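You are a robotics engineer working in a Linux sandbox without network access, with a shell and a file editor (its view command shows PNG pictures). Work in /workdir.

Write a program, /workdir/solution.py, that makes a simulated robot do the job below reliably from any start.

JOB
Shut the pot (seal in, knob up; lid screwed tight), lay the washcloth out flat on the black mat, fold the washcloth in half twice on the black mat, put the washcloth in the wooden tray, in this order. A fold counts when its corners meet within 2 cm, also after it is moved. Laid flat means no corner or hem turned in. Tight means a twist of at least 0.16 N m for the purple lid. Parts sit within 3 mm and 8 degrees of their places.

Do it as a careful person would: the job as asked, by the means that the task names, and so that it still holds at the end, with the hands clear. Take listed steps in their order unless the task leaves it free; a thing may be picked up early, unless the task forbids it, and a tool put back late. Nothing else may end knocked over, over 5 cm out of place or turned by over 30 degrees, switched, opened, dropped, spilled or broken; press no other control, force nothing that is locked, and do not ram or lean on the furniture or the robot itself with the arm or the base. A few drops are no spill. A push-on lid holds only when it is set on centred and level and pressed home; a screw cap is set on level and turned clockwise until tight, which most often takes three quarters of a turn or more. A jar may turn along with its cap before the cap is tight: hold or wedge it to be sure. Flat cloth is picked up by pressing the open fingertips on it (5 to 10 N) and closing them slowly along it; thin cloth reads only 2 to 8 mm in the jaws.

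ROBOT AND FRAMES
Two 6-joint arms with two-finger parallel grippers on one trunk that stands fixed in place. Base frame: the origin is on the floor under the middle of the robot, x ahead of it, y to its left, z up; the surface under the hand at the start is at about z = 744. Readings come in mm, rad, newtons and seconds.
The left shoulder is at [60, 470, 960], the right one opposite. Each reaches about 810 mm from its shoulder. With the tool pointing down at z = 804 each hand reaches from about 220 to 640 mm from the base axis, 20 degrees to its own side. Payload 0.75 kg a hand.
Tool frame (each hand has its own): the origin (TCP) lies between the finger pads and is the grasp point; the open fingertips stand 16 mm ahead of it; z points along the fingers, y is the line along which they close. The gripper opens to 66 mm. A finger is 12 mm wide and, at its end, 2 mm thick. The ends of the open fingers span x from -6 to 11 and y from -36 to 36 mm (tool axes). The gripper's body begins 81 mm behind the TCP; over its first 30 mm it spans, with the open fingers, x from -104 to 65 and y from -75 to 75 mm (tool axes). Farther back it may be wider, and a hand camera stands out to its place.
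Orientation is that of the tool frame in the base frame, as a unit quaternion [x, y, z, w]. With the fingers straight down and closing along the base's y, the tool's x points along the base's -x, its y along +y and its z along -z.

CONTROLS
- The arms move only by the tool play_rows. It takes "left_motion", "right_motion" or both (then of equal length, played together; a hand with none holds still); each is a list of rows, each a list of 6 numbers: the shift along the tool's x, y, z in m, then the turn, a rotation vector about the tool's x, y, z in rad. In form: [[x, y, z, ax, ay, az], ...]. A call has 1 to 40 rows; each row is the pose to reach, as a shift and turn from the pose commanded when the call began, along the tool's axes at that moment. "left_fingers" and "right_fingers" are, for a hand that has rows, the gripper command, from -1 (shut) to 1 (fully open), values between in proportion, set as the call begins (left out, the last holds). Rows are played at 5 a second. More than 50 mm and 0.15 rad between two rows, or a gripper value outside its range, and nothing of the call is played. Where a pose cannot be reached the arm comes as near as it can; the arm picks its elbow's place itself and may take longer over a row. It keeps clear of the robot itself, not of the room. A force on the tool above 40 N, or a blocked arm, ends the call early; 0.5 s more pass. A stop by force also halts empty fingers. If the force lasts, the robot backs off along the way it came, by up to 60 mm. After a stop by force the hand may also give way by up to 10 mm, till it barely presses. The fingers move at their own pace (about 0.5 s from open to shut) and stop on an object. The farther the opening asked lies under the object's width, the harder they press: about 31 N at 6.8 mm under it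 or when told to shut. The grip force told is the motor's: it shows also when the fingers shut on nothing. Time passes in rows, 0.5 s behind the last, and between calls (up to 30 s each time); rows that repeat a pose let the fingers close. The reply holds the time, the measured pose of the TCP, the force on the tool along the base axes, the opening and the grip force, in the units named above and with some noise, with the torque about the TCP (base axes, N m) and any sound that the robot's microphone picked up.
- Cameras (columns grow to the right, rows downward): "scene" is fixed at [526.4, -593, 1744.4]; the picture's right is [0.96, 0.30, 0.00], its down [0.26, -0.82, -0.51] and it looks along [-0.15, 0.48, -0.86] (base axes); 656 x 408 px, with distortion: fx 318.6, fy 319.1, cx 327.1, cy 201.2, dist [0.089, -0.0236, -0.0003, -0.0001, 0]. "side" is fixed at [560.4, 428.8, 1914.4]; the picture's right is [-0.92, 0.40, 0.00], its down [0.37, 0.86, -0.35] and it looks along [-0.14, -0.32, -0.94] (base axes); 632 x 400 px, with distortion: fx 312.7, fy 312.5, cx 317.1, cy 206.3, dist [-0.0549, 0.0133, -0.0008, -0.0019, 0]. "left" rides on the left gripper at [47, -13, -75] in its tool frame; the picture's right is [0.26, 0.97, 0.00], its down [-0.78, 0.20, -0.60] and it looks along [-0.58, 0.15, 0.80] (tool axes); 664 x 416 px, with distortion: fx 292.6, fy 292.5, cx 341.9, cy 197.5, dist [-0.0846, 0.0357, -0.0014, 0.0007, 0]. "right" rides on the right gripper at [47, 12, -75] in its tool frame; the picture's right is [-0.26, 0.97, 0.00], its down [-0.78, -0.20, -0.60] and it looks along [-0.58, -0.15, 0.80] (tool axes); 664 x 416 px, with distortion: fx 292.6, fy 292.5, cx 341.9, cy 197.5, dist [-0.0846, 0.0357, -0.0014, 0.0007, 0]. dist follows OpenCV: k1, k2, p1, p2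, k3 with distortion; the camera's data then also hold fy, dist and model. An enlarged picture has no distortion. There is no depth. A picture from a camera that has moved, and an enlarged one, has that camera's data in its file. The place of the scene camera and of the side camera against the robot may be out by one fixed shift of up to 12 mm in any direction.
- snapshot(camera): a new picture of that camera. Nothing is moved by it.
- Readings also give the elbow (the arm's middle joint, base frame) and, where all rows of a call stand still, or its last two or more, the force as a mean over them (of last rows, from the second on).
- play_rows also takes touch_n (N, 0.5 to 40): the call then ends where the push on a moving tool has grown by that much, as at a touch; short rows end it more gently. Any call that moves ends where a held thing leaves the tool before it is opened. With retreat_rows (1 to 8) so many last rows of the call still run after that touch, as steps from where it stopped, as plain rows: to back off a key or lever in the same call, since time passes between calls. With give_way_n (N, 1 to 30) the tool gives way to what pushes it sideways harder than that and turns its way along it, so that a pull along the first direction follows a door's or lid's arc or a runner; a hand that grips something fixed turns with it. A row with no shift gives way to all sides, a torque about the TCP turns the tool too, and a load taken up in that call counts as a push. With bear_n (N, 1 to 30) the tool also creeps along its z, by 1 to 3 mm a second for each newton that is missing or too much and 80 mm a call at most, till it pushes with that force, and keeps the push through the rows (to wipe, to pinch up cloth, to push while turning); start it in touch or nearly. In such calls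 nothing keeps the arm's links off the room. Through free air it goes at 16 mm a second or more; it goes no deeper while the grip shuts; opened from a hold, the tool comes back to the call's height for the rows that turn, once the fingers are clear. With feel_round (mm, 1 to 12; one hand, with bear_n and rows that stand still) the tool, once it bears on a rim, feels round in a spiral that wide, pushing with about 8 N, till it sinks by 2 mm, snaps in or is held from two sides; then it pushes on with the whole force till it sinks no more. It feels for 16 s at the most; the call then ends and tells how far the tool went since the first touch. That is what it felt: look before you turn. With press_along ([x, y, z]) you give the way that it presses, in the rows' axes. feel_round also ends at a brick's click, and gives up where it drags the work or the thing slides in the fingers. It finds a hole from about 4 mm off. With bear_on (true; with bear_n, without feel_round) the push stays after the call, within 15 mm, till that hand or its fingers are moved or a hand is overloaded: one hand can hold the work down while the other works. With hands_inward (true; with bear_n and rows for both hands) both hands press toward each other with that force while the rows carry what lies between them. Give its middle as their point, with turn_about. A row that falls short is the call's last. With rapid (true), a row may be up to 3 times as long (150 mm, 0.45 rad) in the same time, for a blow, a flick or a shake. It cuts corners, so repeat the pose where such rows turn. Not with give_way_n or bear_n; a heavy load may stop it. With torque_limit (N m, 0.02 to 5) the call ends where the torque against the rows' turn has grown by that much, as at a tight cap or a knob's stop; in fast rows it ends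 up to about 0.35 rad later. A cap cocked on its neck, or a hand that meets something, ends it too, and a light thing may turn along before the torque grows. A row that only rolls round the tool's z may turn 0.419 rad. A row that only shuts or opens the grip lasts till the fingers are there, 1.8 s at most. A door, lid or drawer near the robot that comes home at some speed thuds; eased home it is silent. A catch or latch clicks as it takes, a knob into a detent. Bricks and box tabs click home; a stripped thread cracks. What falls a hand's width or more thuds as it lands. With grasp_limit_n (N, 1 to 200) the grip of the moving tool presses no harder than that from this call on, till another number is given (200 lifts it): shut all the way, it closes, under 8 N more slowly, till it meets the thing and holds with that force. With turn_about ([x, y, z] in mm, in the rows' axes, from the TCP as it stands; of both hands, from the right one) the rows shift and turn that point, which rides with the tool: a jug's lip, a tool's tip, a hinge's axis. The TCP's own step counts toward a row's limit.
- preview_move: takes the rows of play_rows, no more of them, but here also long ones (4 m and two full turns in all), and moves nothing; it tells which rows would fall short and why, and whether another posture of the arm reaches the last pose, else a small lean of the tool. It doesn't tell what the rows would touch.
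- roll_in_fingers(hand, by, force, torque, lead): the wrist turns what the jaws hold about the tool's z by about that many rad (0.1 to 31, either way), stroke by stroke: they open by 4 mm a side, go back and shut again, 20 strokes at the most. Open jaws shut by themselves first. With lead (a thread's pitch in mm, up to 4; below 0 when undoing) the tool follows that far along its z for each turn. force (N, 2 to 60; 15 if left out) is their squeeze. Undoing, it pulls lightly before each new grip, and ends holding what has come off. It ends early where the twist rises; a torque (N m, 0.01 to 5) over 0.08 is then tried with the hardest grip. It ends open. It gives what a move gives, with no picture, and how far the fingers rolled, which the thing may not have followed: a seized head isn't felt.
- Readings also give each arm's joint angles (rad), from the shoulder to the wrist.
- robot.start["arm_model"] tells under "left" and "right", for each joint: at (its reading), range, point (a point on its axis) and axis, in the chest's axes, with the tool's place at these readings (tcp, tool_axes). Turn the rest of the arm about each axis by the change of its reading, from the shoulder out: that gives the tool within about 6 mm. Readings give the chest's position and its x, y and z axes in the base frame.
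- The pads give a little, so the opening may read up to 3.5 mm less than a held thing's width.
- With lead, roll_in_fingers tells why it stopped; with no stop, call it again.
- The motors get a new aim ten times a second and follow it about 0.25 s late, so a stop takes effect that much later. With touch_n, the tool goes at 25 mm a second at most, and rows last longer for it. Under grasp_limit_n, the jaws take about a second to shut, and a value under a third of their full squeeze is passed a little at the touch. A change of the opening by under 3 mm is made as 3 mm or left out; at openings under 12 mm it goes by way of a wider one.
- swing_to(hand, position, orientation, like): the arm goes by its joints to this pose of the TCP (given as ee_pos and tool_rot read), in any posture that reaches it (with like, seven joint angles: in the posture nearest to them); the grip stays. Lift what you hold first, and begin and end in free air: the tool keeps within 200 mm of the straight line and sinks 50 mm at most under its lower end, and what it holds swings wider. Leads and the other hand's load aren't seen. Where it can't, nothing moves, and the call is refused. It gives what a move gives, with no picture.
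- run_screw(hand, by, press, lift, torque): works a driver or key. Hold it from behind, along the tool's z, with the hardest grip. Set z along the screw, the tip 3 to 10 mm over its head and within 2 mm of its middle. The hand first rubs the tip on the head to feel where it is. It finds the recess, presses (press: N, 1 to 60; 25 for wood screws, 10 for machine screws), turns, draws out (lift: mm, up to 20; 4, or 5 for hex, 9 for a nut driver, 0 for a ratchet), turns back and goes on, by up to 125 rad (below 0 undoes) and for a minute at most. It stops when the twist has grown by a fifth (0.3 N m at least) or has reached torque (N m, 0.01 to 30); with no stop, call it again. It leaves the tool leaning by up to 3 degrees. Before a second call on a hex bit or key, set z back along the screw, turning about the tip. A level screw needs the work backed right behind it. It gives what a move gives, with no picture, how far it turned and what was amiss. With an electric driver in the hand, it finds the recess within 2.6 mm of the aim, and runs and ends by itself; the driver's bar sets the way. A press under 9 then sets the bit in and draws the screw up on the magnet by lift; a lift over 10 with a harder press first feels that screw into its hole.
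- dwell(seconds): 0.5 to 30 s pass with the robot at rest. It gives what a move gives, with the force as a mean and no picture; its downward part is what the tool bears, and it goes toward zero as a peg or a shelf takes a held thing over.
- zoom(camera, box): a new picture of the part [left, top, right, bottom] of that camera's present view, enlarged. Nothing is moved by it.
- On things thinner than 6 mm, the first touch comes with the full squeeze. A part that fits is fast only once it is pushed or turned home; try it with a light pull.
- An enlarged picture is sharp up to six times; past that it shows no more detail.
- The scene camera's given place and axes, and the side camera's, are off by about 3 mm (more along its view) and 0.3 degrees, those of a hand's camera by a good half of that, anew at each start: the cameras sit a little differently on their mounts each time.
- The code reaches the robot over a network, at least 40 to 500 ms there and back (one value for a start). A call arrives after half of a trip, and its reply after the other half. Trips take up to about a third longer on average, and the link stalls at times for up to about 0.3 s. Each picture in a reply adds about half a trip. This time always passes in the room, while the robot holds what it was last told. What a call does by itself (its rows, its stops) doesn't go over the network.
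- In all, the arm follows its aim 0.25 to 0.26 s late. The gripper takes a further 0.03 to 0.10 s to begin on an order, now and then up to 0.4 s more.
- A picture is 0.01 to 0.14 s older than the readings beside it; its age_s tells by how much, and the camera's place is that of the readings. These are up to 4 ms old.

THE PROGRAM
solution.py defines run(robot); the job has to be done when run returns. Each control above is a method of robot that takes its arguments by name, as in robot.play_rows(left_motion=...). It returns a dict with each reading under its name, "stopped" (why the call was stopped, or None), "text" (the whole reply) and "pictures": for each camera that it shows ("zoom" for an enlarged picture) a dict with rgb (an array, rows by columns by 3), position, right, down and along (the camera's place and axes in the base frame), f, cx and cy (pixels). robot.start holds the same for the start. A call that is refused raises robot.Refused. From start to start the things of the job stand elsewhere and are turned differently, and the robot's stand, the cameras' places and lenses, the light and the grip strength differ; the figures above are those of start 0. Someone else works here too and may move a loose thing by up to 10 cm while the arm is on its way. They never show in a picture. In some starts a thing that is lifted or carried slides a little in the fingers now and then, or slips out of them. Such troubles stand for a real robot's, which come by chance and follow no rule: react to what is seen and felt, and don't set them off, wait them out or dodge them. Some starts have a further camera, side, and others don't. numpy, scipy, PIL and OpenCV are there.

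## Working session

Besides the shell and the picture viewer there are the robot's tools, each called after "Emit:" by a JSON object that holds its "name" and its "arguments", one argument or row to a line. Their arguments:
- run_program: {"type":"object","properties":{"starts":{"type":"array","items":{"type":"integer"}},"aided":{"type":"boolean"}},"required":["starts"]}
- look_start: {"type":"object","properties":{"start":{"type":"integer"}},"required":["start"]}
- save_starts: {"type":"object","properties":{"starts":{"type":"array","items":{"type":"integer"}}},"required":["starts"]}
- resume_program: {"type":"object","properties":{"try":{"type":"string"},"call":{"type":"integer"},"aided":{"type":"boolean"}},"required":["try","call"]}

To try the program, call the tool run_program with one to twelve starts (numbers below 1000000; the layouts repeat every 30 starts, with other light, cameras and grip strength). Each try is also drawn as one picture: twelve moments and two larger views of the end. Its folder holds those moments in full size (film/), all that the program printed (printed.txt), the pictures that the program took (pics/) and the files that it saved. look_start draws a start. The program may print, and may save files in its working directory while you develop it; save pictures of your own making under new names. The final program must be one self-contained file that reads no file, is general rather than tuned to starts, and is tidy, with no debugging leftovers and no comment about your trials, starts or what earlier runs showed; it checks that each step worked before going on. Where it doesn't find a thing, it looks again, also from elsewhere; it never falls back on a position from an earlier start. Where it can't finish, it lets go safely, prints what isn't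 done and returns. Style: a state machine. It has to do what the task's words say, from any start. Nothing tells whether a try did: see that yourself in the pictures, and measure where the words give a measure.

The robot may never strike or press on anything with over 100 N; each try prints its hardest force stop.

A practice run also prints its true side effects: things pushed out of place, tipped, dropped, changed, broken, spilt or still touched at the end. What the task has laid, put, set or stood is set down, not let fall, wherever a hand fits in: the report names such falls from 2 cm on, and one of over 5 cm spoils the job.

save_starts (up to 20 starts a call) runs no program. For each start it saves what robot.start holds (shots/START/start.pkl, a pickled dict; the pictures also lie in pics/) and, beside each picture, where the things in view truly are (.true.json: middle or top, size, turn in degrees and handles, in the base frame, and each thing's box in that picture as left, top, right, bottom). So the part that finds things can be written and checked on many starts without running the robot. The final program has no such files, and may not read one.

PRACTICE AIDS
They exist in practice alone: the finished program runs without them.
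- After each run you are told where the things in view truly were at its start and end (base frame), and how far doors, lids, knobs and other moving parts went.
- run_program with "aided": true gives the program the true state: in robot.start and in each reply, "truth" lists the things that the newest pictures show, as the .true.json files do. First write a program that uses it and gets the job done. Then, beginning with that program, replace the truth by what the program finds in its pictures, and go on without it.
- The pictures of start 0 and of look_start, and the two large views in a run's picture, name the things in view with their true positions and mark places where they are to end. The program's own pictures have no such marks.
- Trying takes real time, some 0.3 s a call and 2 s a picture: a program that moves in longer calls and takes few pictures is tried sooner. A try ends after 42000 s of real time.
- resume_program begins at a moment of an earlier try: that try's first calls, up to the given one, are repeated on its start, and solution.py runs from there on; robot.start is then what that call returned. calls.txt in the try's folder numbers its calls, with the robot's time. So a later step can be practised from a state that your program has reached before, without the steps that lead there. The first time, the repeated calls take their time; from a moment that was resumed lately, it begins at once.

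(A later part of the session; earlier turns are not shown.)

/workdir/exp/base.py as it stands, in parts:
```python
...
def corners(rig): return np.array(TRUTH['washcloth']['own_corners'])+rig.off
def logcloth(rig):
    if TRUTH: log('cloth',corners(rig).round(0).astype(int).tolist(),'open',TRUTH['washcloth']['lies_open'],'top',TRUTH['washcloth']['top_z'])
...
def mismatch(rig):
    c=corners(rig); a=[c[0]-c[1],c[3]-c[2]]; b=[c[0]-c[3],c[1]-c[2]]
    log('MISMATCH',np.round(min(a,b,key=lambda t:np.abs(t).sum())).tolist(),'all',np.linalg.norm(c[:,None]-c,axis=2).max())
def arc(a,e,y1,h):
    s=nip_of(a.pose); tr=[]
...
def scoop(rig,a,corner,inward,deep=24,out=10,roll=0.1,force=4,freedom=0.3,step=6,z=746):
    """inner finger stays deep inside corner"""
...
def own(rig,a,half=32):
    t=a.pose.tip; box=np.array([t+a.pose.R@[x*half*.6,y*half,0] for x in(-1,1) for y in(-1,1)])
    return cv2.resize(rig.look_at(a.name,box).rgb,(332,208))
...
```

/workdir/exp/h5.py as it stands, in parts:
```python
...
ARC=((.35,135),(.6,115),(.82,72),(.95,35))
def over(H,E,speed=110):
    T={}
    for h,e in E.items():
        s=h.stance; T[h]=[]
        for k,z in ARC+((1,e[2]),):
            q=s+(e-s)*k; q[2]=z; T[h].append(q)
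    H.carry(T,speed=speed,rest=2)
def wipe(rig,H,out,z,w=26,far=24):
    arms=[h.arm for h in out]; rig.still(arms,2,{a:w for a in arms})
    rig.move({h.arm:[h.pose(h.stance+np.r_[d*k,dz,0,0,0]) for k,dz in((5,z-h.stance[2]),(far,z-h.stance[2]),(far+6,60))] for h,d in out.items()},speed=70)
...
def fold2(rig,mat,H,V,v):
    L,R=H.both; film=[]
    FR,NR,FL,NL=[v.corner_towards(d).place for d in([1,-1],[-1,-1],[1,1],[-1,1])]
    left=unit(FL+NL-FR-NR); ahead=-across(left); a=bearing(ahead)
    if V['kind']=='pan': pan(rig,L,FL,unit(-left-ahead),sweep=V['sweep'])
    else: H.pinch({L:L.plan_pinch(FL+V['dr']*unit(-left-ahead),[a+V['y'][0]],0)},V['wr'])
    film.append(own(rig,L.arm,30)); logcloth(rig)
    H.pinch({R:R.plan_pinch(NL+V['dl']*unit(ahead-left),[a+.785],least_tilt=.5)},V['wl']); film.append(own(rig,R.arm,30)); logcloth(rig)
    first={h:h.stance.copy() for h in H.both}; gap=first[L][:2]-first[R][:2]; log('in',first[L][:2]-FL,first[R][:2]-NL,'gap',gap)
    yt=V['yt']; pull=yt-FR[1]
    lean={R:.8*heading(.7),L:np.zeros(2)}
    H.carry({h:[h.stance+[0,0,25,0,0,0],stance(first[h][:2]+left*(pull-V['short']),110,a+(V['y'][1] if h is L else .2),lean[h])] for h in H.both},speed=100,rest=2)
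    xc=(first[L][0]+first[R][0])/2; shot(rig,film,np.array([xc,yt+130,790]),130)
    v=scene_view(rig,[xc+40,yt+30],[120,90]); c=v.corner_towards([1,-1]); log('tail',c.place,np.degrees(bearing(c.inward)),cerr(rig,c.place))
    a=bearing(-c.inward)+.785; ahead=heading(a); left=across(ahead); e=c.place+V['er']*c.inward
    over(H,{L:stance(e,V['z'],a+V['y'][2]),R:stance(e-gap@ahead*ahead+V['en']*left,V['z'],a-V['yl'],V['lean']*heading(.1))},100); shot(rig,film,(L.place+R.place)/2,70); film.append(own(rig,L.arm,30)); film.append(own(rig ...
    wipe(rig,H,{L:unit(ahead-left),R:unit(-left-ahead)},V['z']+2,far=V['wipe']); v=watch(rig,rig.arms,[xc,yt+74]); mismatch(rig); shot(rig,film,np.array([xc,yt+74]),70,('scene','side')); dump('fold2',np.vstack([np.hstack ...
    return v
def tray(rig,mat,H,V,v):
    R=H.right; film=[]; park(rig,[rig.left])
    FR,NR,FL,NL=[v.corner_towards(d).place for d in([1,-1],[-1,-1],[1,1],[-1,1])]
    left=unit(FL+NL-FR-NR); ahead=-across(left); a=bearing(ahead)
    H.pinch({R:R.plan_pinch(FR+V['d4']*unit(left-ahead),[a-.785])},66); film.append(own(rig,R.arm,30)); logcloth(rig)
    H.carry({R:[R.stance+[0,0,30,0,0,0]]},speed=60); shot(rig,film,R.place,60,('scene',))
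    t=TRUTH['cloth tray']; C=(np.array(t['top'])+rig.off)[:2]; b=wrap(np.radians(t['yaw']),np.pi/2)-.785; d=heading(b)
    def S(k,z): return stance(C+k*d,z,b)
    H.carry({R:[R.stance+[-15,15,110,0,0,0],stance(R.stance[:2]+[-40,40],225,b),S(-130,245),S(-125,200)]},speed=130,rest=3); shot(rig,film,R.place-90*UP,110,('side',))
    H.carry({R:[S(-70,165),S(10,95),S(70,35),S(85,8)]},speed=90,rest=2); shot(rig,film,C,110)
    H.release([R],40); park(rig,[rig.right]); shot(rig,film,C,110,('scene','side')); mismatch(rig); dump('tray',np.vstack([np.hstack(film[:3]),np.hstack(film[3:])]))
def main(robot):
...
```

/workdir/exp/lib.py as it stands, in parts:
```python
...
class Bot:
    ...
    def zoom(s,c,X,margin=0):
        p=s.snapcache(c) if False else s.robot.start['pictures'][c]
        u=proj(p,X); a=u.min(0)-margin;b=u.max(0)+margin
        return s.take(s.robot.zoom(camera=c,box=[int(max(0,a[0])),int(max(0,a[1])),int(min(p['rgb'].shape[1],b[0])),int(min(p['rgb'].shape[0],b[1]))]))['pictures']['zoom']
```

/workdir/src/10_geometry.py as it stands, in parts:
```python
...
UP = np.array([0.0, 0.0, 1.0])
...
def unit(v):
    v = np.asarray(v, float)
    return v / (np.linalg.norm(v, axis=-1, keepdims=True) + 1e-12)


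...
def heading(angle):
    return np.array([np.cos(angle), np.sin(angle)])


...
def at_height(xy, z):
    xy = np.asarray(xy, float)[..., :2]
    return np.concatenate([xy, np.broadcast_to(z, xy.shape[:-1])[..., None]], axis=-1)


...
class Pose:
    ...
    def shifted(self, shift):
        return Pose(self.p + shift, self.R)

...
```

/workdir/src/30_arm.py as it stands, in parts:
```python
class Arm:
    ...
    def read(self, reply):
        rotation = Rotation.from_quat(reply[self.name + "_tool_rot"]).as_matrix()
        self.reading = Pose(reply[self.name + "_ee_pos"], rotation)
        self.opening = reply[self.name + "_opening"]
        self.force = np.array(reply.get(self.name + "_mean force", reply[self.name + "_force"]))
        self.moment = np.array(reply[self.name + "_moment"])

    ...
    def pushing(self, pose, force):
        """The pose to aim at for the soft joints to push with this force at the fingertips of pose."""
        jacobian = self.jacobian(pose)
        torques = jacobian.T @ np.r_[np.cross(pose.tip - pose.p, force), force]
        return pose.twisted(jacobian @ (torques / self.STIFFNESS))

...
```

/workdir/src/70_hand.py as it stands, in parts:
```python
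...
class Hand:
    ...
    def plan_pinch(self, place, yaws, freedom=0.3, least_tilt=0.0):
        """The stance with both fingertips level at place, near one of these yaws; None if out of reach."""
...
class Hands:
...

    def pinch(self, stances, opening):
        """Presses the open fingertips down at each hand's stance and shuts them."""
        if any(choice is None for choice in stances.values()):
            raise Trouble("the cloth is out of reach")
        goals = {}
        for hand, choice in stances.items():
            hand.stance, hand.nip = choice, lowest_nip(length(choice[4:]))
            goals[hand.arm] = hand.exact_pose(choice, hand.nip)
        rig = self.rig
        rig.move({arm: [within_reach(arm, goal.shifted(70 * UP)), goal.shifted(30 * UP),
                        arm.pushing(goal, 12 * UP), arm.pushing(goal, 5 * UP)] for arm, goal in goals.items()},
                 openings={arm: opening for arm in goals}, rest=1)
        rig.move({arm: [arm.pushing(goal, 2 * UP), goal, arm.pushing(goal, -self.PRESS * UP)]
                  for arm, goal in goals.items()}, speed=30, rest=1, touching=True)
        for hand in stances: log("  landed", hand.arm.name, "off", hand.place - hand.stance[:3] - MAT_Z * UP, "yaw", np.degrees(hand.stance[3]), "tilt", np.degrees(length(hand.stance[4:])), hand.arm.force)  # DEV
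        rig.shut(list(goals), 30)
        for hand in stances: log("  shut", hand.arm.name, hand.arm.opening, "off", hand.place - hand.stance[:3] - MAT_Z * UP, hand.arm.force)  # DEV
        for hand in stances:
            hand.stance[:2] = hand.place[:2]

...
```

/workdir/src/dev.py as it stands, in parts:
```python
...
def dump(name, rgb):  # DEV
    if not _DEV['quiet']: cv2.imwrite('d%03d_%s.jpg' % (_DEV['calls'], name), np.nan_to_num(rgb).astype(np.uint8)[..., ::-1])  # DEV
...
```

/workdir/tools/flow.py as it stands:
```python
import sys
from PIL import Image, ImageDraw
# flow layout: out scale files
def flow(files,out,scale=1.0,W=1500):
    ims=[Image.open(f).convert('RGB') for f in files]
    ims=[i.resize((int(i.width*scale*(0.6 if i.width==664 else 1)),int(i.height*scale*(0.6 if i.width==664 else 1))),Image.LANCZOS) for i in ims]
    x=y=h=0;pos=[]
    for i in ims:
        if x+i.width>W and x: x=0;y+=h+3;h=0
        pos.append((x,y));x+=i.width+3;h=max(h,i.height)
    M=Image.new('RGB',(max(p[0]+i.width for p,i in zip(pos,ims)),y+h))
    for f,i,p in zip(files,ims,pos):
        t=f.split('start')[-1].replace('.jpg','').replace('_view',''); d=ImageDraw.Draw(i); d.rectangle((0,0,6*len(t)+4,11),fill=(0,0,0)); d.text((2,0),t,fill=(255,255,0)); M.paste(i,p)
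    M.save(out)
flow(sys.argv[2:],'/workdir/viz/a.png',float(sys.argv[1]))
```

```bash
cd /workdir; W=150 ./lg 042 043; python3 tools/flow.py 0.75 runs/04[23]_start9/d*{fold2,tray}.jpg
```

```text
== 042
[82 198s] cloth [[468, -156, 751], [467, -149, 760], [477, 135, 752], [481, 138, 749]] open 0.51 top 760.0
[84 206s]   landed left off [ 0.2 -0.8  0.3] yaw 44.1 tilt 0.0 [ 1.1 -1.3 11.1]
[85 208s]   shut left 2.0 off [-0.3 -0.2  0.4] [-0.5 -0.1 12.9]
[86 208s] cloth [[472, -151, 752], [471, -143, 760], [475, 133, 753], [474, 131, 757]] open 0.48 top 763.0
[88 215s]   landed right off [0.4 2.  2.2] yaw 44.1 tilt 30.94 [ 2.9  7.  10.3]
[89 217s]   shut right 0.0 off [10.5 -2.9  2.3] [ 2.7  3.2 11.8]
[90 217s] cloth [[471, -151, 752], [467, -142, 759], [475, 133, 753], [474, 131, 757]] open 0.48 top 763.0
[90 217s] in [-13.2 -12.7] [ 18.8 -11.5] gap [115.4  -6.2]
[91 220s]   carried left 2.0 [469.8 183.3 106.3] off [-0.4  1.  -3.7] tilt 0.63
[91 220s]   carried right 0.0 [352.8 188.3 105.4] off [-2.1 -0.3 -4.6] tilt 53.46
[91 220s] Traceback (most recent call last):
  File "solution.py", line 1390, in run
    try: main(robot)
         ~~~~^^^^^^^
  File "solution.py", line 1595, in main
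                        ~~~~~^^^^^^^^^^^^^^^
  File "solution.py", line 1573, in fold2
    H.carry({h:[h.stance+[0,0,25,0,0,0],stance(first[h][:2]+left*(pull-V['short']),110,a+(V['y'][1] if h is L else .2),lean[h])] for h in H.both},spee
    ~~~~~~~^^^^^^^^^^^^^^^^^^^^^^^^^^^^^^^^^^^^^^^^^^^^^^^^^^^^^^^^^^^^^^^^^^^^^^^^^^^^^^^^^^^^^^^^^^^^^^^^^^^^^^^^^^^^^^^^^^^^^^^^^^^^^^^^^^^^^^^^^^^
  File "solution.py", line 1337, in carry
    raise Trouble("the cloth slipped or the hand was stopped")
<run_path>.Trouble: the cloth slipped or the hand was stopped

[91 220s] real seconds 48.09
== 043
[82 198s] cloth [[468, -156, 751], [467, -149, 760], [477, 135, 752], [481, 138, 749]] open 0.51 top 760.0
[84 205s]   landed left off [ 0.9 -0.8  1.5] yaw 33.5 tilt 0.0 [-3.1  1.9 10.5]
[85 212s]   shut left 3.2 off [ 0.6 -2.3  1.7] [ 2.9 -3.4 12.5]
[86 212s] cloth [[482, -138, 750], [479, -132, 759], [476, 130, 757], [478, 130, 747]] open 0.47 top 766.0
[88 218s]   landed right off [-0.3  1.5  2.1] yaw 44.1 tilt 30.94 [ 0.8  1.1 10.3]
[89 220s]   shut right 0.0 off [ 7.4 -2.7  2.6] [ 1.7  1.  11.3]
[90 220s] cloth [[482, -137, 751], [477, -131, 760], [476, 130, 757], [478, 130, 747]] open 0.47 top 766.0
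[90 220s] in [-12.3 -14.9] [ 15.8 -11.3] gap [119.3  -8.6]
[91 224s]   carried left 2.9 [470.5 180.5 107.2] off [-0.6  0.3 -2.8] tilt 0.69
[91 224s]   carried right 0.0 [351.3 187.2 103.5] off [-0.4 -1.7 -6.5] tilt 51.65
[91 224s] Traceback (most recent call last):
  File "solution.py", line 1390, in run
    try: main(robot)
         ~~~~^^^^^^^
  File "solution.py", line 1595, in main
                        ~~~~~^^^^^^^^^^^^^^^
  File "solution.py", line 1573, in fold2
    H.carry({h:[h.stance+[0,0,25,0,0,0],stance(first[h][:2]+left*(pull-V['short']),110,a+(V['y'][1] if h is L else .2),lean[h])] for h in H.both},spee
    ~~~~~~~^^^^^^^^^^^^^^^^^^^^^^^^^^^^^^^^^^^^^^^^^^^^^^^^^^^^^^^^^^^^^^^^^^^^^^^^^^^^^^^^^^^^^^^^^^^^^^^^^^^^^^^^^^^^^^^^^^^^^^^^^^^^^^^^^^^^^^^^^^^
  File "solution.py", line 1337, in carry
    raise Trouble("the cloth slipped or the hand was stopped")
<run_path>.Trouble: the cloth slipped or the hand was stopped

[91 224s] real seconds 68.78Traceback (most recent call last):
  File "/workdir/tools/flow.py", line 15, in <module>
    flow(sys.argv[2:],'/workdir/viz/a.png',float(sys.argv[1]))
    ~~~~^^^^^^^^^^^^^^^^^^^^^^^^^^^^^^^^^^^^^^^^^^^^^^^^^^^^^^
  File "/workdir/tools/flow.py", line 5, in flow
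    ims=[Image.open(f).convert('RGB') for f in files]
         ~~~~~~~~~~^^^
    fp = builtins.open(filename, "rb")
FileNotFoundError: [Errno 2] No such file or directory: 'runs/04[23]_start9/d*fold2.jpg'
```

View /workdir/viz/a.png

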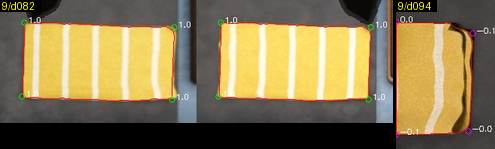

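```bash
cd /workdir; python3 - <<'E'
import cv2,glob,numpy as np
ims=[]
for r in('041','042','043'):
    f=sorted(glob.glob(f'runs/{r}_start9/pics/*zoom.png'))[:2]
    g=sorted(glob.glob(f'runs/{r}_start9/film/*'))
    print(f,g[-3:])
    ims.append(np.hstack([cv2.resize(cv2.imread(x),(480,300)) for x in f+g[-1:]]))
cv2.imwrite('viz/a.png',np.vstack(ims))
E
sed -n 1,200p runs/043_start9/calls.txt | tail -14
```

```text
['runs/041_start9/pics/125_zoom.png', 'runs/041_start9/pics/129_zoom.png'] ['runs/041_start9/film/09_222s.png', 'runs/041_start9/film/10_223s.png', 'runs/041_start9/film/11_223s.png']
['runs/042_start9/pics/124_zoom.png', 'runs/042_start9/pics/128_zoom.png'] ['runs/042_start9/film/09_220s.png', 'runs/042_start9/film/10_220s.png', 'runs/042_start9/film/11_220s.png']
['runs/043_start9/pics/124_zoom.png', 'runs/043_start9/pics/128_zoom.png'] ['runs/043_start9/film/09_224s.png', 'runs/043_start9/film/10_224s.png', 'runs/043_start9/film/11_224s.png']
87 195.7 s snapshot
88 196.2 s snapshot
89 197.9 s play_rows
90 198.1 s snapshot
91 198.6 s snapshot
92 203.4 s play_rows
93 205.4 s play_rows
94 211.6 s play_rows
95 211.9 s zoom
96 216.5 s play_rows
97 218.5 s play_rows
98 220.0 s play_rows
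99 220.3 s zoom
100 223.9 s play_rows
```

View /workdir/viz/a.png

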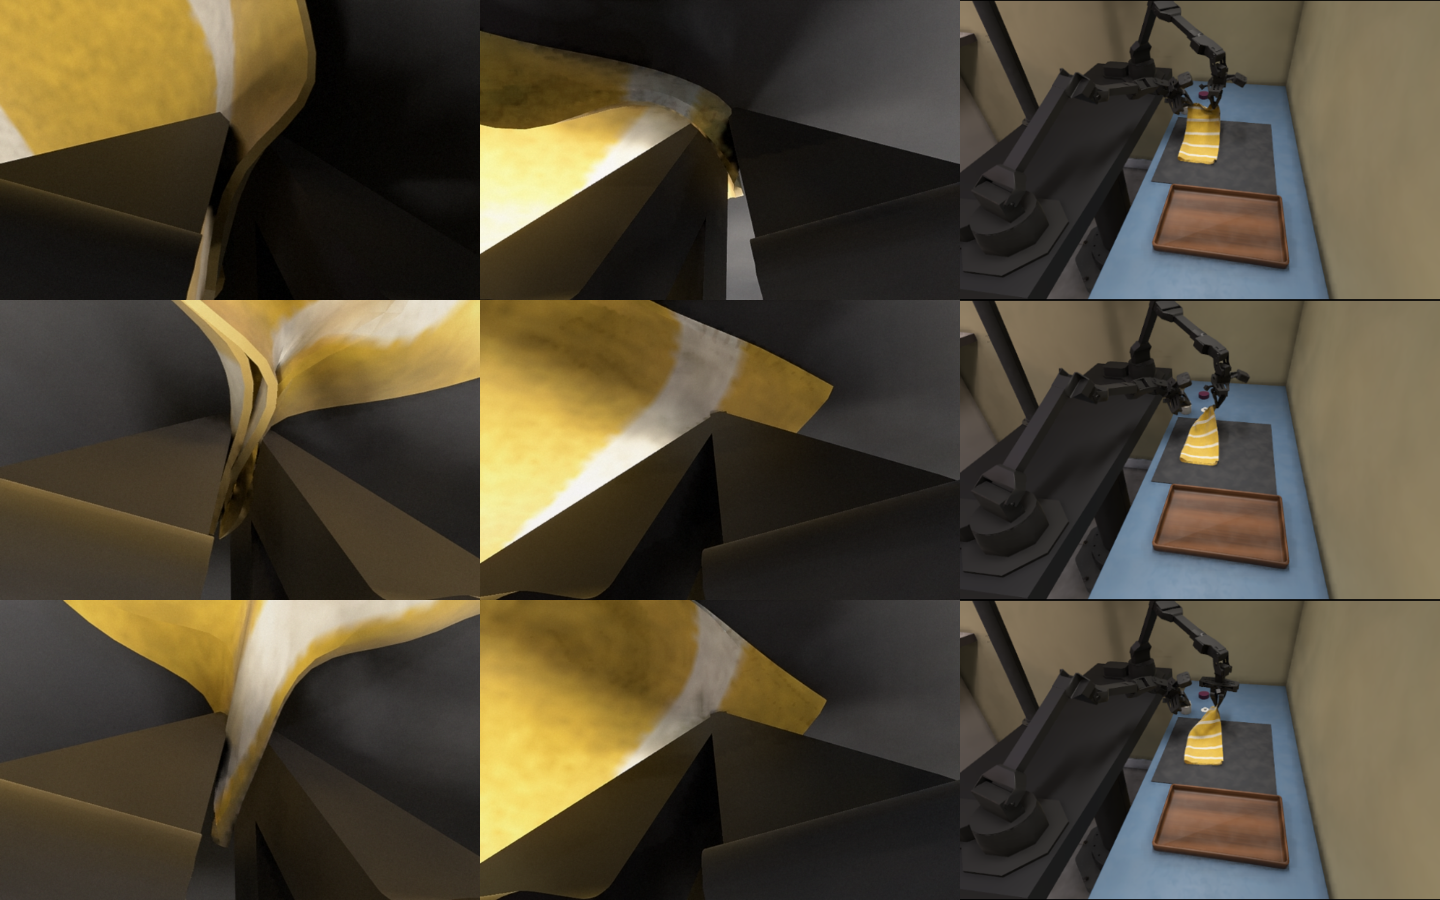

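```bash
cd /workdir; python3 - <<'E'
s=open('src/70_hand.py').read()
s=s.replace('''    def pinch(self, stances, opening):
''','''    def pinch(self, stances, openings):
''').replace("openings={arm: opening for arm in goals}, rest=1)","openings={hand.arm: openings[hand] if isinstance(openings, dict) else openings for hand in stances}, rest=1)")
open('src/70_hand.py','w').write(s)
s=open('exp/h5.py').read()
a=s.index("    if V['kind']=='pan'"); b=s.index("    first={")
s=s[:a]+"""    sc=R.plan_pinch(NL+V['dl']*unit(ahead-left),[a+.785],least_tilt=.5); sc[4:]+=V['roll']*unit(ahead-left); sc[2]+=V['roll']*V['wl']/2
    H.pinch({L:L.plan_pinch(FL+V['dr']*unit(-left-ahead),[a+V['y'][0]],0),R:sc},{L:V['wr'],R:V['wl']})
    film.append(own(rig,L.arm,30)); film.append(own(rig,R.arm,30)); logcloth(rig)
"""+s[b:]
open('exp/h5.py','w').write(s)
E
cat > queue.txt <<'E'
['044',dict(ck='038_start9/ck_fold1',start=2,roll=.07,dr=18,wr=60,y=(.785,.3,-.785),dl=10,wl=34,er=16,en=4,z=10,yl=.5,lean=.65,wipe=26,d4=20,yt=-70,short=34),
dict(ck='038_start9/ck_fold1',start=2,roll=.07,dr=18,wr=60,y=(.7,1.4,1.85),dl=10,wl=34,er=16,en=4,z=10,yl=.5,lean=.65,wipe=26,d4=20,yt=-70,short=34)]
E
./mk exp/base.py exp/h5.py
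```

```text
(no output)
```

Emit:
{"name": "resume_program", "arguments": {
  "try": "038_start9",
  "call": 88,
  "aided": true
}}

```text
start 9: the program ran to its end; ended at 262 s after 38 calls; force stops 0; side effects: none; picture: runs/044_start9/film.png
truly, at the start (base frame, mm): body butter pot middle [306.0, 319.0, 766.0], turned -93.0 degrees; white seal middle [394.0, 351.0, 746.0], turned 6.0 degrees; purple lid middle [368.0, 487.0, 750.0], turned 169.0 degrees; washcloth middle [550.0, 413.0, 762.0], its own corners [[563.0, 410.0, 741.0], [593.0, 322.0, 746.0], [496.0, 465.0, 741.0], [568.0, 547.0, 744.0]], 24% lying open; black mat top [490.0, 50.0, 744.0], turned -90.0 degrees; cloth tray top [534.0, -301.0, 746.0], turned -90.0 degrees
truly, at the end (base frame, mm): body butter pot middle [306.0, 319.0, 766.0], turned -93.0 degrees; white seal middle [394.0, 351.0, 746.0], turned 6.0 degrees; purple lid middle [368.0, 487.0, 750.0], turned 169.0 degrees; washcloth middle [492.0, -210.0, 762.0], its own corners [[446.0, -50.0, 745.0], [504.0, -130.0, 745.0], [603.0, -350.0, 755.0], [520.0, -133.0, 761.0]], 38% lying open; black mat top [490.0, 50.0, 744.0], turned -90.0 degrees; cloth tray top [534.0, -301.0, 746.0], turned -90.0 degrees; wooden tray middle [534.0, -301.0, 754.0], turned -90.0 degrees
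```

Emit:
{"name": "resume_program", "arguments": {
  "try": "038_start9",
  "call": 88,
  "aided": true
}}

```text
start 9: the program ran to its end; ended at 272 s after 38 calls; force stops 0; side effects: none; picture: runs/045_start9/film.png
truly, at the start (base frame, mm): body butter pot middle [306.0, 319.0, 766.0], turned -93.0 degrees; white seal middle [394.0, 351.0, 746.0], turned 6.0 degrees; purple lid middle [368.0, 487.0, 750.0], turned 169.0 degrees; washcloth middle [550.0, 413.0, 762.0], its own corners [[563.0, 410.0, 741.0], [593.0, 322.0, 746.0], [496.0, 465.0, 741.0], [568.0, 547.0, 744.0]], 24% lying open; black mat top [490.0, 50.0, 744.0], turned -90.0 degrees; cloth tray top [534.0, -301.0, 746.0], turned -90.0 degrees
truly, at the end (base frame, mm): body butter pot middle [306.0, 319.0, 766.0], turned -93.0 degrees; white seal middle [394.0, 351.0, 746.0], turned 6.0 degrees; purple lid middle [368.0, 487.0, 750.0], turned 169.0 degrees; washcloth middle [519.0, -274.0, 759.0], its own corners [[475.0, -251.0, 747.0], [406.0, -248.0, 755.0], [611.0, -346.0, 763.0], [610.0, -333.0, 758.0]], 28% lying open; black mat top [490.0, 50.0, 744.0], turned -90.0 degrees; cloth tray top [534.0, -301.0, 746.0], turned -90.0 degrees; wooden tray middle [534.0, -301.0, 754.0], turned -90.0 degrees
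```

```bash
cd /workdir; W=150 ./lg 044 045 | grep -v '^  '; rm viz/a.png; python3 tools/flow.py 0.75 $(ls runs/04[45]_start9/d*.jpg | grep 'fold2\|tray')
```

```text
== 044
[82 198s] cloth [[468, -156, 751], [467, -149, 760], [477, 135, 752], [481, 138, 749]] open 0.51 top 760.0
[84 206s]   landed left off [-0.8  1.   0.4] yaw 44.11 tilt 0.0 [-1.4  1.5 11.2]
[84 206s]   landed right off [0.  0.  0.3] yaw 44.11 tilt 31.2 [ 0.3  5.4 11.8]
[85 208s]   shut left 1.7 off [ 0.3 -0.1  0.3] [ 1.9 -1.7  8.2]
[85 208s]   shut right 1.8 off [ 5.  -2.2  0.8] [ 0.3  0.  12. ]
[87 208s] cloth [[468, -155, 753], [465, -140, 760], [465, 122, 755], [471, 128, 752]] open 0.49 top 776.0
[87 208s] in [-12.6 -12.6] [12.  -9.4] gap [122.6  -8.2]
[88 212s]   carried left 1.4 [469.1 182.4 106.9] off [-1.7  0.  -3.1] tilt 0.71
[88 212s]   carried right 1.7 [348.9 188.8 104.1] off [ 0.7 -1.8 -5.9] tilt 53.23
[89 212s] cloth [[486, -57, 753], [481, -42, 759], [463, 180, 860], [471, 183, 857]] open 0.41 top 871.0
[90 212s] cloth [[486, -57, 753], [481, -42, 759], [463, 180, 860], [470, 183, 857]] open 0.41 top 871.0
[90 212s] tail [489.5 -55.7] 136.53 3.54
[91 218s]   carried left 1.3 [479.6 -45.3  13.7] off [ 1.8 -0.6  3.7] tilt 27.64
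[91 218s]   carried right 1.7 [356.4 -39.8  18.1] off [0.9 4.1 8.1] tilt 37.69
[92 218s] cloth [[486, -57, 748], [481, -47, 756], [473, -36, 763], [479, -42, 764]] open 0.22 top 772.0
[99 227s] cloth [[486, -58, 751], [476, -54, 757], [455, -112, 753], [480, -31, 758]] open 0.26 top 773.0
[99 227s] MISMATCH [[6.0, -27.0, -7.0], [21.0, 58.0, 4.0]] all 84.92
[101 227s] cloth [[486, -58, 751], [476, -54, 757], [455, -112, 753], [480, -31, 758]] open 0.26 top 773.0
[104 239s]   landed right off [-0.   1.5  2.1] yaw -50.51 tilt 0.0 [ 1.   1.2 11.1]
[105 241s]   shut right 9.2 off [1.  0.3 1.7] [ 1.4  1.3 11.7]
[106 241s] cloth [[486, -58, 750], [474, -59, 756], [446, -94, 746], [478, -41, 755]] open 0.25 top 775.0
[107 243s]   carried right 8.5 [442.6 -96.4  25.6] off [-0.5 -1.4 -4.9] tilt 0.77
[108 243s] cloth [[486, -57, 750], [474, -58, 757], [446, -97, 769], [479, -39, 757]] open 0.25 top 780.0
[109 249s]   carried right 2.7 [ 446.3 -216.9  202.1] off [-2.5 -0.2  2.1] tilt 0.77
[110 249s] cloth [[485, -57, 748], [486, -131, 745], [447, -216, 951], [501, -139, 756]] open 0.24 top 954.0
[111 254s]   carried right 2.7 [ 599.6 -363.9   12.8] off [2.3 1.2 4.8] tilt 0.7
[112 254s] cloth [[449, -54, 745], [507, -134, 745], [599, -362, 762], [523, -137, 762]] open 0.38 top 795.0
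[117 261s] cloth [[449, -54, 745], [507, -134, 745], [606, -354, 755], [523, -137, 761]] open 0.38 top 793.0
[117 261s] MISMATCH [[-58.0, 80.0, 0.0], [-83.0, 217.0, 6.0]] all 338.75
[117 261s] real seconds 148.97
== 045
[82 198s] cloth [[468, -156, 751], [467, -149, 760], [477, 135, 752], [481, 138, 749]] open 0.51 top 760.0
[84 206s]   landed left off [ 0.6 -0.1  0.1] yaw 39.26 tilt 0.0 [-1.3  1.   9.8]
[84 206s]   landed right off [0.5 0.7 0.3] yaw 44.13 tilt 31.2 [ 1.1  7.2 10.8]
[85 212s]   shut left 2.7 off [ 0.7 -0.3  0.1] [ 1.8 -2.   9.5]
[85 212s]   shut right 1.8 off [ 8.2 -3.7  1.1] [ 0.8  0.9 12.4]
[87 212s] cloth [[470, -152, 752], [466, -141, 759], [468, 126, 746], [472, 128, 753]] open 0.48 top 767.0
[87 212s] in [-12.2 -12.8] [ 15.2 -10.9] gap [120.  -7.]
[88 216s]   carried left 2.4 [468.9 183.3 106.2] off [-2.2  1.  -3.8] tilt 0.77
[88 216s]   carried right 1.7 [354.3 187.5 105.2] off [ 3.1 -1.8 -4.8] tilt 53.54
[89 216s] cloth [[480, -66, 753], [477, -53, 760], [468, 181, 850], [469, 186, 857]] open 0.42 top 862.0
[90 216s] tail [484.2 -64.9] 133.28 4.13
[91 222s]   carried left 2.7 [471.5 -58.   11.2] off [-1.7 -4.7  1.2] tilt 27.57
[91 222s]   carried right 1.7 [357.9 -45.7  16.6] off [ 4.6 -0.1  6.6] tilt 37.76
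[92 222s] cloth [[481, -67, 746], [483, -65, 748], [473, -58, 755], [470, -51, 760]] open 0.24 top 779.0
[99 234s] cloth [[481, -67, 746], [483, -66, 748], [475, -60, 759], [480, -58, 759]] open 0.24 top 767.0
[99 234s] MISMATCH [[-2.0, -1.0, -2.0], [5.0, 2.0, 0.0]] all 15.94
[101 234s] cloth [[481, -67, 746], [483, -66, 748], [475, -60, 759], [480, -58, 759]] open 0.24 top 767.0
[104 245s]   landed right off [-1.1  0.9  0.4] yaw -50.57 tilt 0.0 [-5.4 -4.6 10. ]
[105 252s]   shut right 3.6 off [-0.6  0.9  0.4] [-0.3  0.  10.5]
[106 252s] cloth [[465, -72, 745], [463, -74, 746], [467, -78, 772], [460, -70, 756]] open 0.22 top 782.0
[107 254s]   carried right 3.6 [466.3 -82.2  23.9] off [-0.9 -0.7 -6.6] tilt 0.61
[108 254s] cloth [[468, -72, 750], [467, -73, 757], [466, -78, 795], [460, -70, 779]] open 0.21 top 805.0
[109 260s]   carried right 3.6 [ 448.3 -218.3  203.1] off [-0.5 -1.6  3.1] tilt 0.86
[110 260s] cloth [[462, -244, 752], [399, -199, 759], [449, -214, 973], [442, -206, 957]] open 0.11 top 983.0
[111 265s]   carried right 3.6 [ 596.9 -363.5    9.8] off [-0.4  1.7  1.8] tilt 0.69
[112 265s] cloth [[478, -255, 747], [409, -252, 755], [596, -358, 781], [589, -350, 765]] open 0.27 top 806.0
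[117 271s] cloth [[478, -255, 747], [409, -252, 755], [614, -350, 763], [613, -337, 758]] open 0.28 top 806.0
[117 271s] MISMATCH [[69.0, -3.0, -8.0], [-1.0, 13.0, -5.0]] all 227.36
[117 271s] real seconds 210.25
```

View /workdir/viz/a.png

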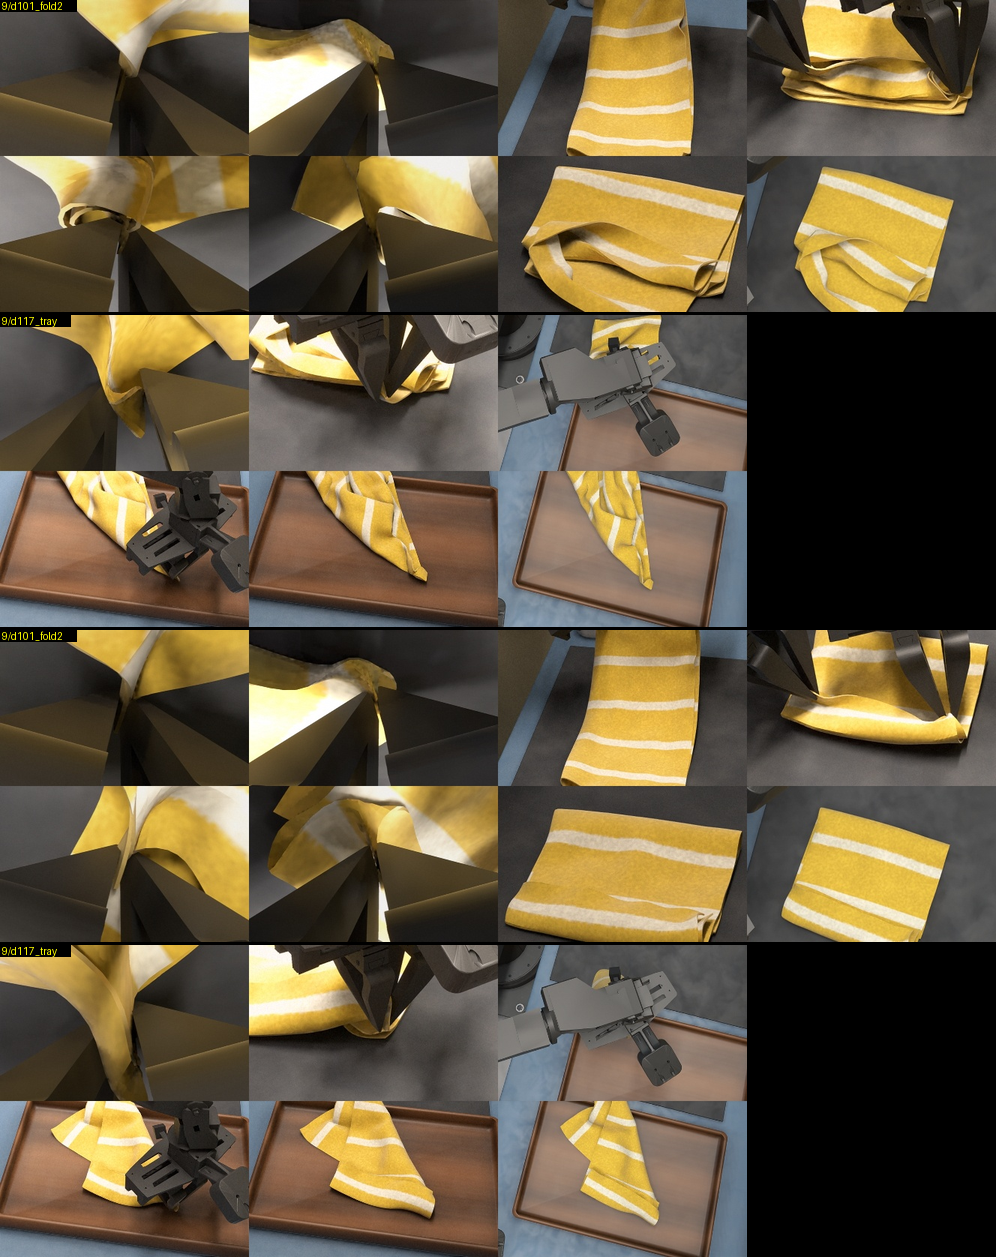

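```bash
cd /workdir
python3 - <<'E'
s=open('src/70_hand.py').read()
s=s.replace('''    def pinch(self, stances, openings):
''','''    def pinch(self, stances, openings, bias={}):
''').replace("arm.pushing(goal, -self.PRESS * UP)]\n","arm.pushing(goal, -self.PRESS * UP),\n                        arm.pushing(goal, -self.PRESS * UP).shifted(at_height(bias.get(arm, [0, 0]), 0.0))]\n")
open('src/70_hand.py','w').write(s)
s=open('exp/h5.py').read()
a=s.index("    sc=R.plan"); b=s.index("    film.append(own(rig,L.arm,30)); film.append(own(rig,R.arm,30)); logcloth")
s=s[:a]+"""    def scoop(h,c,inw,yaw,lt):
        sc=h.plan_pinch(c+V['dl']*inw,[yaw],least_tilt=lt); sc[4:]+=V['roll']*inw; sc[2]+=V['roll']*V['wl']/2; return sc
    iL,iR=unit(-left-ahead),unit(ahead-left); sc=V['kind']=='scoop'
    H.pinch({L:scoop(L,FL,iL,a-.785,0) if sc else L.plan_pinch(FL+V['dr']*iL,[a+V['y'][0]],0),R:scoop(R,NL,iR,a+.785,.5)},{L:V['wl'] if sc else V['wr'],R:V['wl']},{R.arm:V['bias']*iR,L.arm:sc*V['bias']*iL})
"""+s[b:]
s=s.replace("def over(H,E,speed=110):","LOW=((.35,112),(.6,78),(.78,40),(.9,22))\ndef over(H,E,speed=110,ARC=ARC):").replace("V['lean']*heading(.1))},100)","V['lean']*heading(.1))},100,LOW)")
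s=s.replace("wipe(rig,H,{L:unit(ahead-left),R:unit(-left-ahead)},V['z']+2,far=V['wipe'])","wipe(rig,H,{L:unit(ahead-left)*V['wipeL'],R:unit(-left-ahead)},V['z']+2,far=V['wipe'])")
s=s.replace("    tray(rig,mat,H,V,v)\n","    c=corners(rig)\n    if np.linalg.norm(c[:,None]-c,axis=2).max()<28: tray(rig,mat,H,V,v)\n")
s=s.replace("dump('fold2',np.vstack([np.hstack(film[:4]),np.hstack(film[4:])]))","dump('fold2',np.hstack([film[i] for i in (0,3,4,6,7)]))").replace("dump('tray',np.vstack([np.hstack(film[:3]),np.hstack(film[3:])]))","dump('tray',np.hstack([film[i] for i in (0,1,3,4,5)]))")
open('exp/h5.py','w').write(s)
E
cat > queue.txt <<'E'
['046']+[dict(dict(ck='038_start9/ck_fold1',start=2,roll=.07,bias=9,dr=18,wr=60,dl=9,wl=31,en=6,z=10,yl=.5,lean=.65,wipe=24,wipeL=1,d4=21,yt=-70,short=34),**k) for k in(
dict(kind='scoop',y=(0,0,.785),er=20,en=0),
dict(kind='straddle',y=(.785,.3,-.785),er=12,wipeL=0),
dict(kind='straddle',y=(.7,1.4,1.85),er=16))]
E
./mk exp/base.py exp/h5.py
```

```text
(no output)
```

Emit:
{"name": "resume_program", "arguments": {
  "try": "038_start9",
  "call": 88,
  "aided": true
}}

```text
start 9: the program ran to its end; ended at 266 s after 38 calls; force stops 0; side effects: none; picture: runs/046_start9/film.png
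truly, at the start (base frame, mm): body butter pot middle [306.0, 319.0, 766.0], turned -93.0 degrees; white seal middle [394.0, 351.0, 746.0], turned 6.0 degrees; purple lid middle [368.0, 487.0, 750.0], turned 169.0 degrees; washcloth middle [550.0, 413.0, 762.0], its own corners [[563.0, 410.0, 741.0], [593.0, 322.0, 746.0], [496.0, 465.0, 741.0], [568.0, 547.0, 744.0]], 24% lying open; black mat top [490.0, 50.0, 744.0], turned -90.0 degrees; cloth tray top [534.0, -301.0, 746.0], turned -90.0 degrees
truly, at the end (base frame, mm): body butter pot middle [306.0, 319.0, 766.0], turned -93.0 degrees; white seal middle [394.0, 351.0, 746.0], turned 6.0 degrees; purple lid middle [368.0, 487.0, 750.0], turned 169.0 degrees; washcloth middle [523.0, -300.0, 759.0], its own corners [[590.0, -353.0, 747.0], [598.0, -351.0, 752.0], [601.0, -368.0, 755.0], [596.0, -346.0, 757.0]], 23% lying open; black mat top [490.0, 50.0, 744.0], turned -90.0 degrees; cloth tray top [534.0, -301.0, 746.0], turned -90.0 degrees; wooden tray middle [534.0, -301.0, 754.0], turned -90.0 degrees
```

Emit:
{"name": "resume_program", "arguments": {
  "try": "038_start9",
  "call": 88,
  "aided": true
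}}

```text
start 9: the program ran to its end; ended at 231 s after 22 calls; force stops 0; side effects: none; picture: runs/047_start9/film.png
truly, at the start (base frame, mm): body butter pot middle [306.0, 319.0, 766.0], turned -93.0 degrees; white seal middle [394.0, 351.0, 746.0], turned 6.0 degrees; purple lid middle [368.0, 487.0, 750.0], turned 169.0 degrees; washcloth middle [550.0, 413.0, 762.0], its own corners [[563.0, 410.0, 741.0], [593.0, 322.0, 746.0], [496.0, 465.0, 741.0], [568.0, 547.0, 744.0]], 24% lying open; black mat top [490.0, 50.0, 744.0], turned -90.0 degrees; cloth tray top [534.0, -301.0, 746.0], turned -90.0 degrees
truly, at the end (base frame, mm): body butter pot middle [306.0, 319.0, 766.0], turned -93.0 degrees; white seal middle [394.0, 351.0, 746.0], turned 6.0 degrees; purple lid middle [368.0, 487.0, 750.0], turned 169.0 degrees; washcloth middle [428.0, 13.0, 752.0], its own corners [[498.0, -38.0, 751.0], [500.0, -20.0, 760.0], [498.0, -12.0, 760.0], [500.0, 2.0, 752.0]], 22% lying open; black mat top [490.0, 50.0, 744.0], turned -90.0 degrees; cloth tray top [534.0, -301.0, 746.0], turned -90.0 degrees
```

Emit:
{"name": "resume_program", "arguments": {
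  "try": "038_start9",
  "call": 88,
  "aided": true
}}

```text
start 9: the program ran to its end; ended at 236 s after 22 calls; force stops 0; side effects: none; picture: runs/048_start9/film.png
truly, at the start (base frame, mm): body butter pot middle [306.0, 319.0, 766.0], turned -93.0 degrees; white seal middle [394.0, 351.0, 746.0], turned 6.0 degrees; purple lid middle [368.0, 487.0, 750.0], turned 169.0 degrees; washcloth middle [550.0, 413.0, 762.0], its own corners [[563.0, 410.0, 741.0], [593.0, 322.0, 746.0], [496.0, 465.0, 741.0], [568.0, 547.0, 744.0]], 24% lying open; black mat top [490.0, 50.0, 744.0], turned -90.0 degrees; cloth tray top [534.0, -301.0, 746.0], turned -90.0 degrees
truly, at the end (base frame, mm): body butter pot middle [306.0, 319.0, 766.0], turned -93.0 degrees; white seal middle [394.0, 351.0, 746.0], turned 6.0 degrees; purple lid middle [368.0, 487.0, 750.0], turned 169.0 degrees; washcloth middle [433.0, -13.0, 749.0], its own corners [[496.0, -54.0, 745.0], [501.0, -58.0, 747.0], [495.0, -116.0, 750.0], [511.0, -95.0, 756.0]], 29% lying open; black mat top [490.0, 50.0, 744.0], turned -90.0 degrees; cloth tray top [534.0, -301.0, 746.0], turned -90.0 degrees
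```

```bash
cd /workdir; W=130 ./lg 046 047 048 | grep -v '^  \|landed\|carried\|198s\|real sec'; rm viz/a.png; python3 tools/flow.py 0.9 $(ls runs/04[678]_start9/d*.jpg | grep 'fold2\|tray')
```

```text
== 046
[85 207s]   shut left 2.2 off [-6.9 -9.3  1.5] [ 4.4 -3.3  6.6]
[85 207s]   shut right 2.0 off [12.1 -7.5  1.3] [3.7 8.4 5.1]
[87 207s] cloth [[468, -156, 753], [469, -144, 761], [468, 124, 756], [468, 124, 749]] open 0.49 top 761.0
[87 207s] in [-13.4 -15.6] [ 18.4 -14. ] gap [115.4  -6.6]
[89 212s] cloth [[468, -71, 753], [471, -55, 760], [468, 179, 858], [467, 180, 852]] open 0.44 top 858.0
[90 212s] cloth [[468, -70, 753], [471, -55, 760], [468, 179, 858], [467, 180, 852]] open 0.44 top 858.0
[90 212s] tail [475.1 -69.7] 131.02 6.88
[92 217s] cloth [[469, -71, 745], [473, -63, 758], [460, -53, 764], [460, -57, 758]] open 0.25 top 770.0
[99 227s] cloth [[469, -71, 746], [478, -70, 750], [473, -84, 750], [478, -66, 756]] open 0.27 top 767.0
[99 227s] MISMATCH [[-9.0, -1.0, -4.0], [5.0, 18.0, 6.0]] all 19.62
[101 227s] cloth [[469, -71, 746], [478, -70, 750], [473, -84, 750], [478, -66, 756]] open 0.27 top 767.0
[105 245s]   shut right 4.8 off [ 0.1 -0.1  0.1] [ 0.9  1.4 12.1]
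[106 245s] cloth [[464, -69, 745], [464, -70, 748], [473, -83, 751], [461, -65, 758]] open 0.26 top 780.0
[108 247s] cloth [[462, -71, 766], [463, -72, 770], [472, -84, 772], [458, -66, 780]] open 0.25 top 794.0
[110 253s] cloth [[446, -215, 948], [447, -215, 951], [457, -227, 954], [441, -210, 962]] open 0.12 top 970.0
[112 258s] cloth [[594, -358, 752], [595, -359, 755], [605, -370, 757], [589, -352, 766]] open 0.22 top 780.0
[117 265s] cloth [[593, -357, 747], [601, -355, 752], [604, -372, 755], [599, -350, 757]] open 0.23 top 778.0
[117 265s] MISMATCH [[-8.0, -2.0, -5.0], [-5.0, 22.0, 2.0]] all 22.65
== 047
[85 209s]   shut left 2.8 off [-8.1  5.9  1.4] [-11.2   9.4  23. ]
[85 209s]   shut right 1.7 off [15.2 -8.7  1.2] [4.8 9.2 4.5]
[87 209s] cloth [[476, -145, 751], [476, -135, 760], [467, 138, 768], [469, 139, 758]] open 0.47 top 768.0
[87 209s] in [-21.   -6.7] [ 21.4 -15.2] gap [105.3   3.5]
[89 214s] cloth [[502, -42, 750], [501, -32, 759], [468, 191, 872], [469, 190, 861]] open 0.39 top 872.0
[90 214s] cloth [[502, -42, 750], [501, -32, 759], [468, 191, 872], [469, 191, 861]] open 0.39 top 872.0
[90 214s] tail [508.5 -41.7] 141.67 6.32
[92 219s] cloth [[502, -42, 748], [499, -34, 759], [494, -37, 783], [497, -42, 774]] open 0.21 top 783.0
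[99 229s] cloth [[501, -42, 751], [503, -24, 760], [501, -16, 760], [503, -2, 752]] open 0.22 top 779.0
[99 229s] MISMATCH [[-2.0, -18.0, -9.0], [2.0, 14.0, -8.0]] all 40.06
[101 229s] cloth [[501, -42, 751], [503, -24, 760], [501, -16, 760], [503, -2, 752]] open 0.22 top 779.0
== 048
[85 212s]   shut left 2.7 off [ 0.2 -0.7  0.2] [ 2.  -2.1  9.8]
[85 212s]   shut right 2.0 off [10.6 -7.7  1.7] [1.5 1.2 4.5]
[87 212s] cloth [[474, -149, 750], [472, -143, 759], [475, 131, 747], [478, 133, 745]] open 0.47 top 763.0
[87 212s] in [-12.8 -13.2] [ 16.8 -14.1] gap [117.8  -4.1]
[89 217s] cloth [[498, -58, 751], [496, -51, 760], [468, 187, 852], [469, 192, 850]] open 0.4 top 863.0
[90 217s] cloth [[498, -57, 751], [496, -51, 760], [468, 188, 852], [469, 192, 850]] open 0.4 top 863.0
[90 217s] tail [504.1 -56.3] 137.0 6.0
[92 222s] cloth [[499, -58, 746], [503, -62, 752], [485, -45, 757], [483, -42, 752]] open 0.22 top 776.0
[99 234s] cloth [[499, -58, 745], [504, -62, 747], [498, -120, 750], [514, -99, 756]] open 0.29 top 764.0
[99 234s] MISMATCH [[-5.0, 4.0, -2.0], [16.0, 21.0, 6.0]] all 62.21
[101 234s] cloth [[499, -58, 745], [504, -62, 747], [498, -120, 750], [514, -99, 756]] open 0.29 top 764.0
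```

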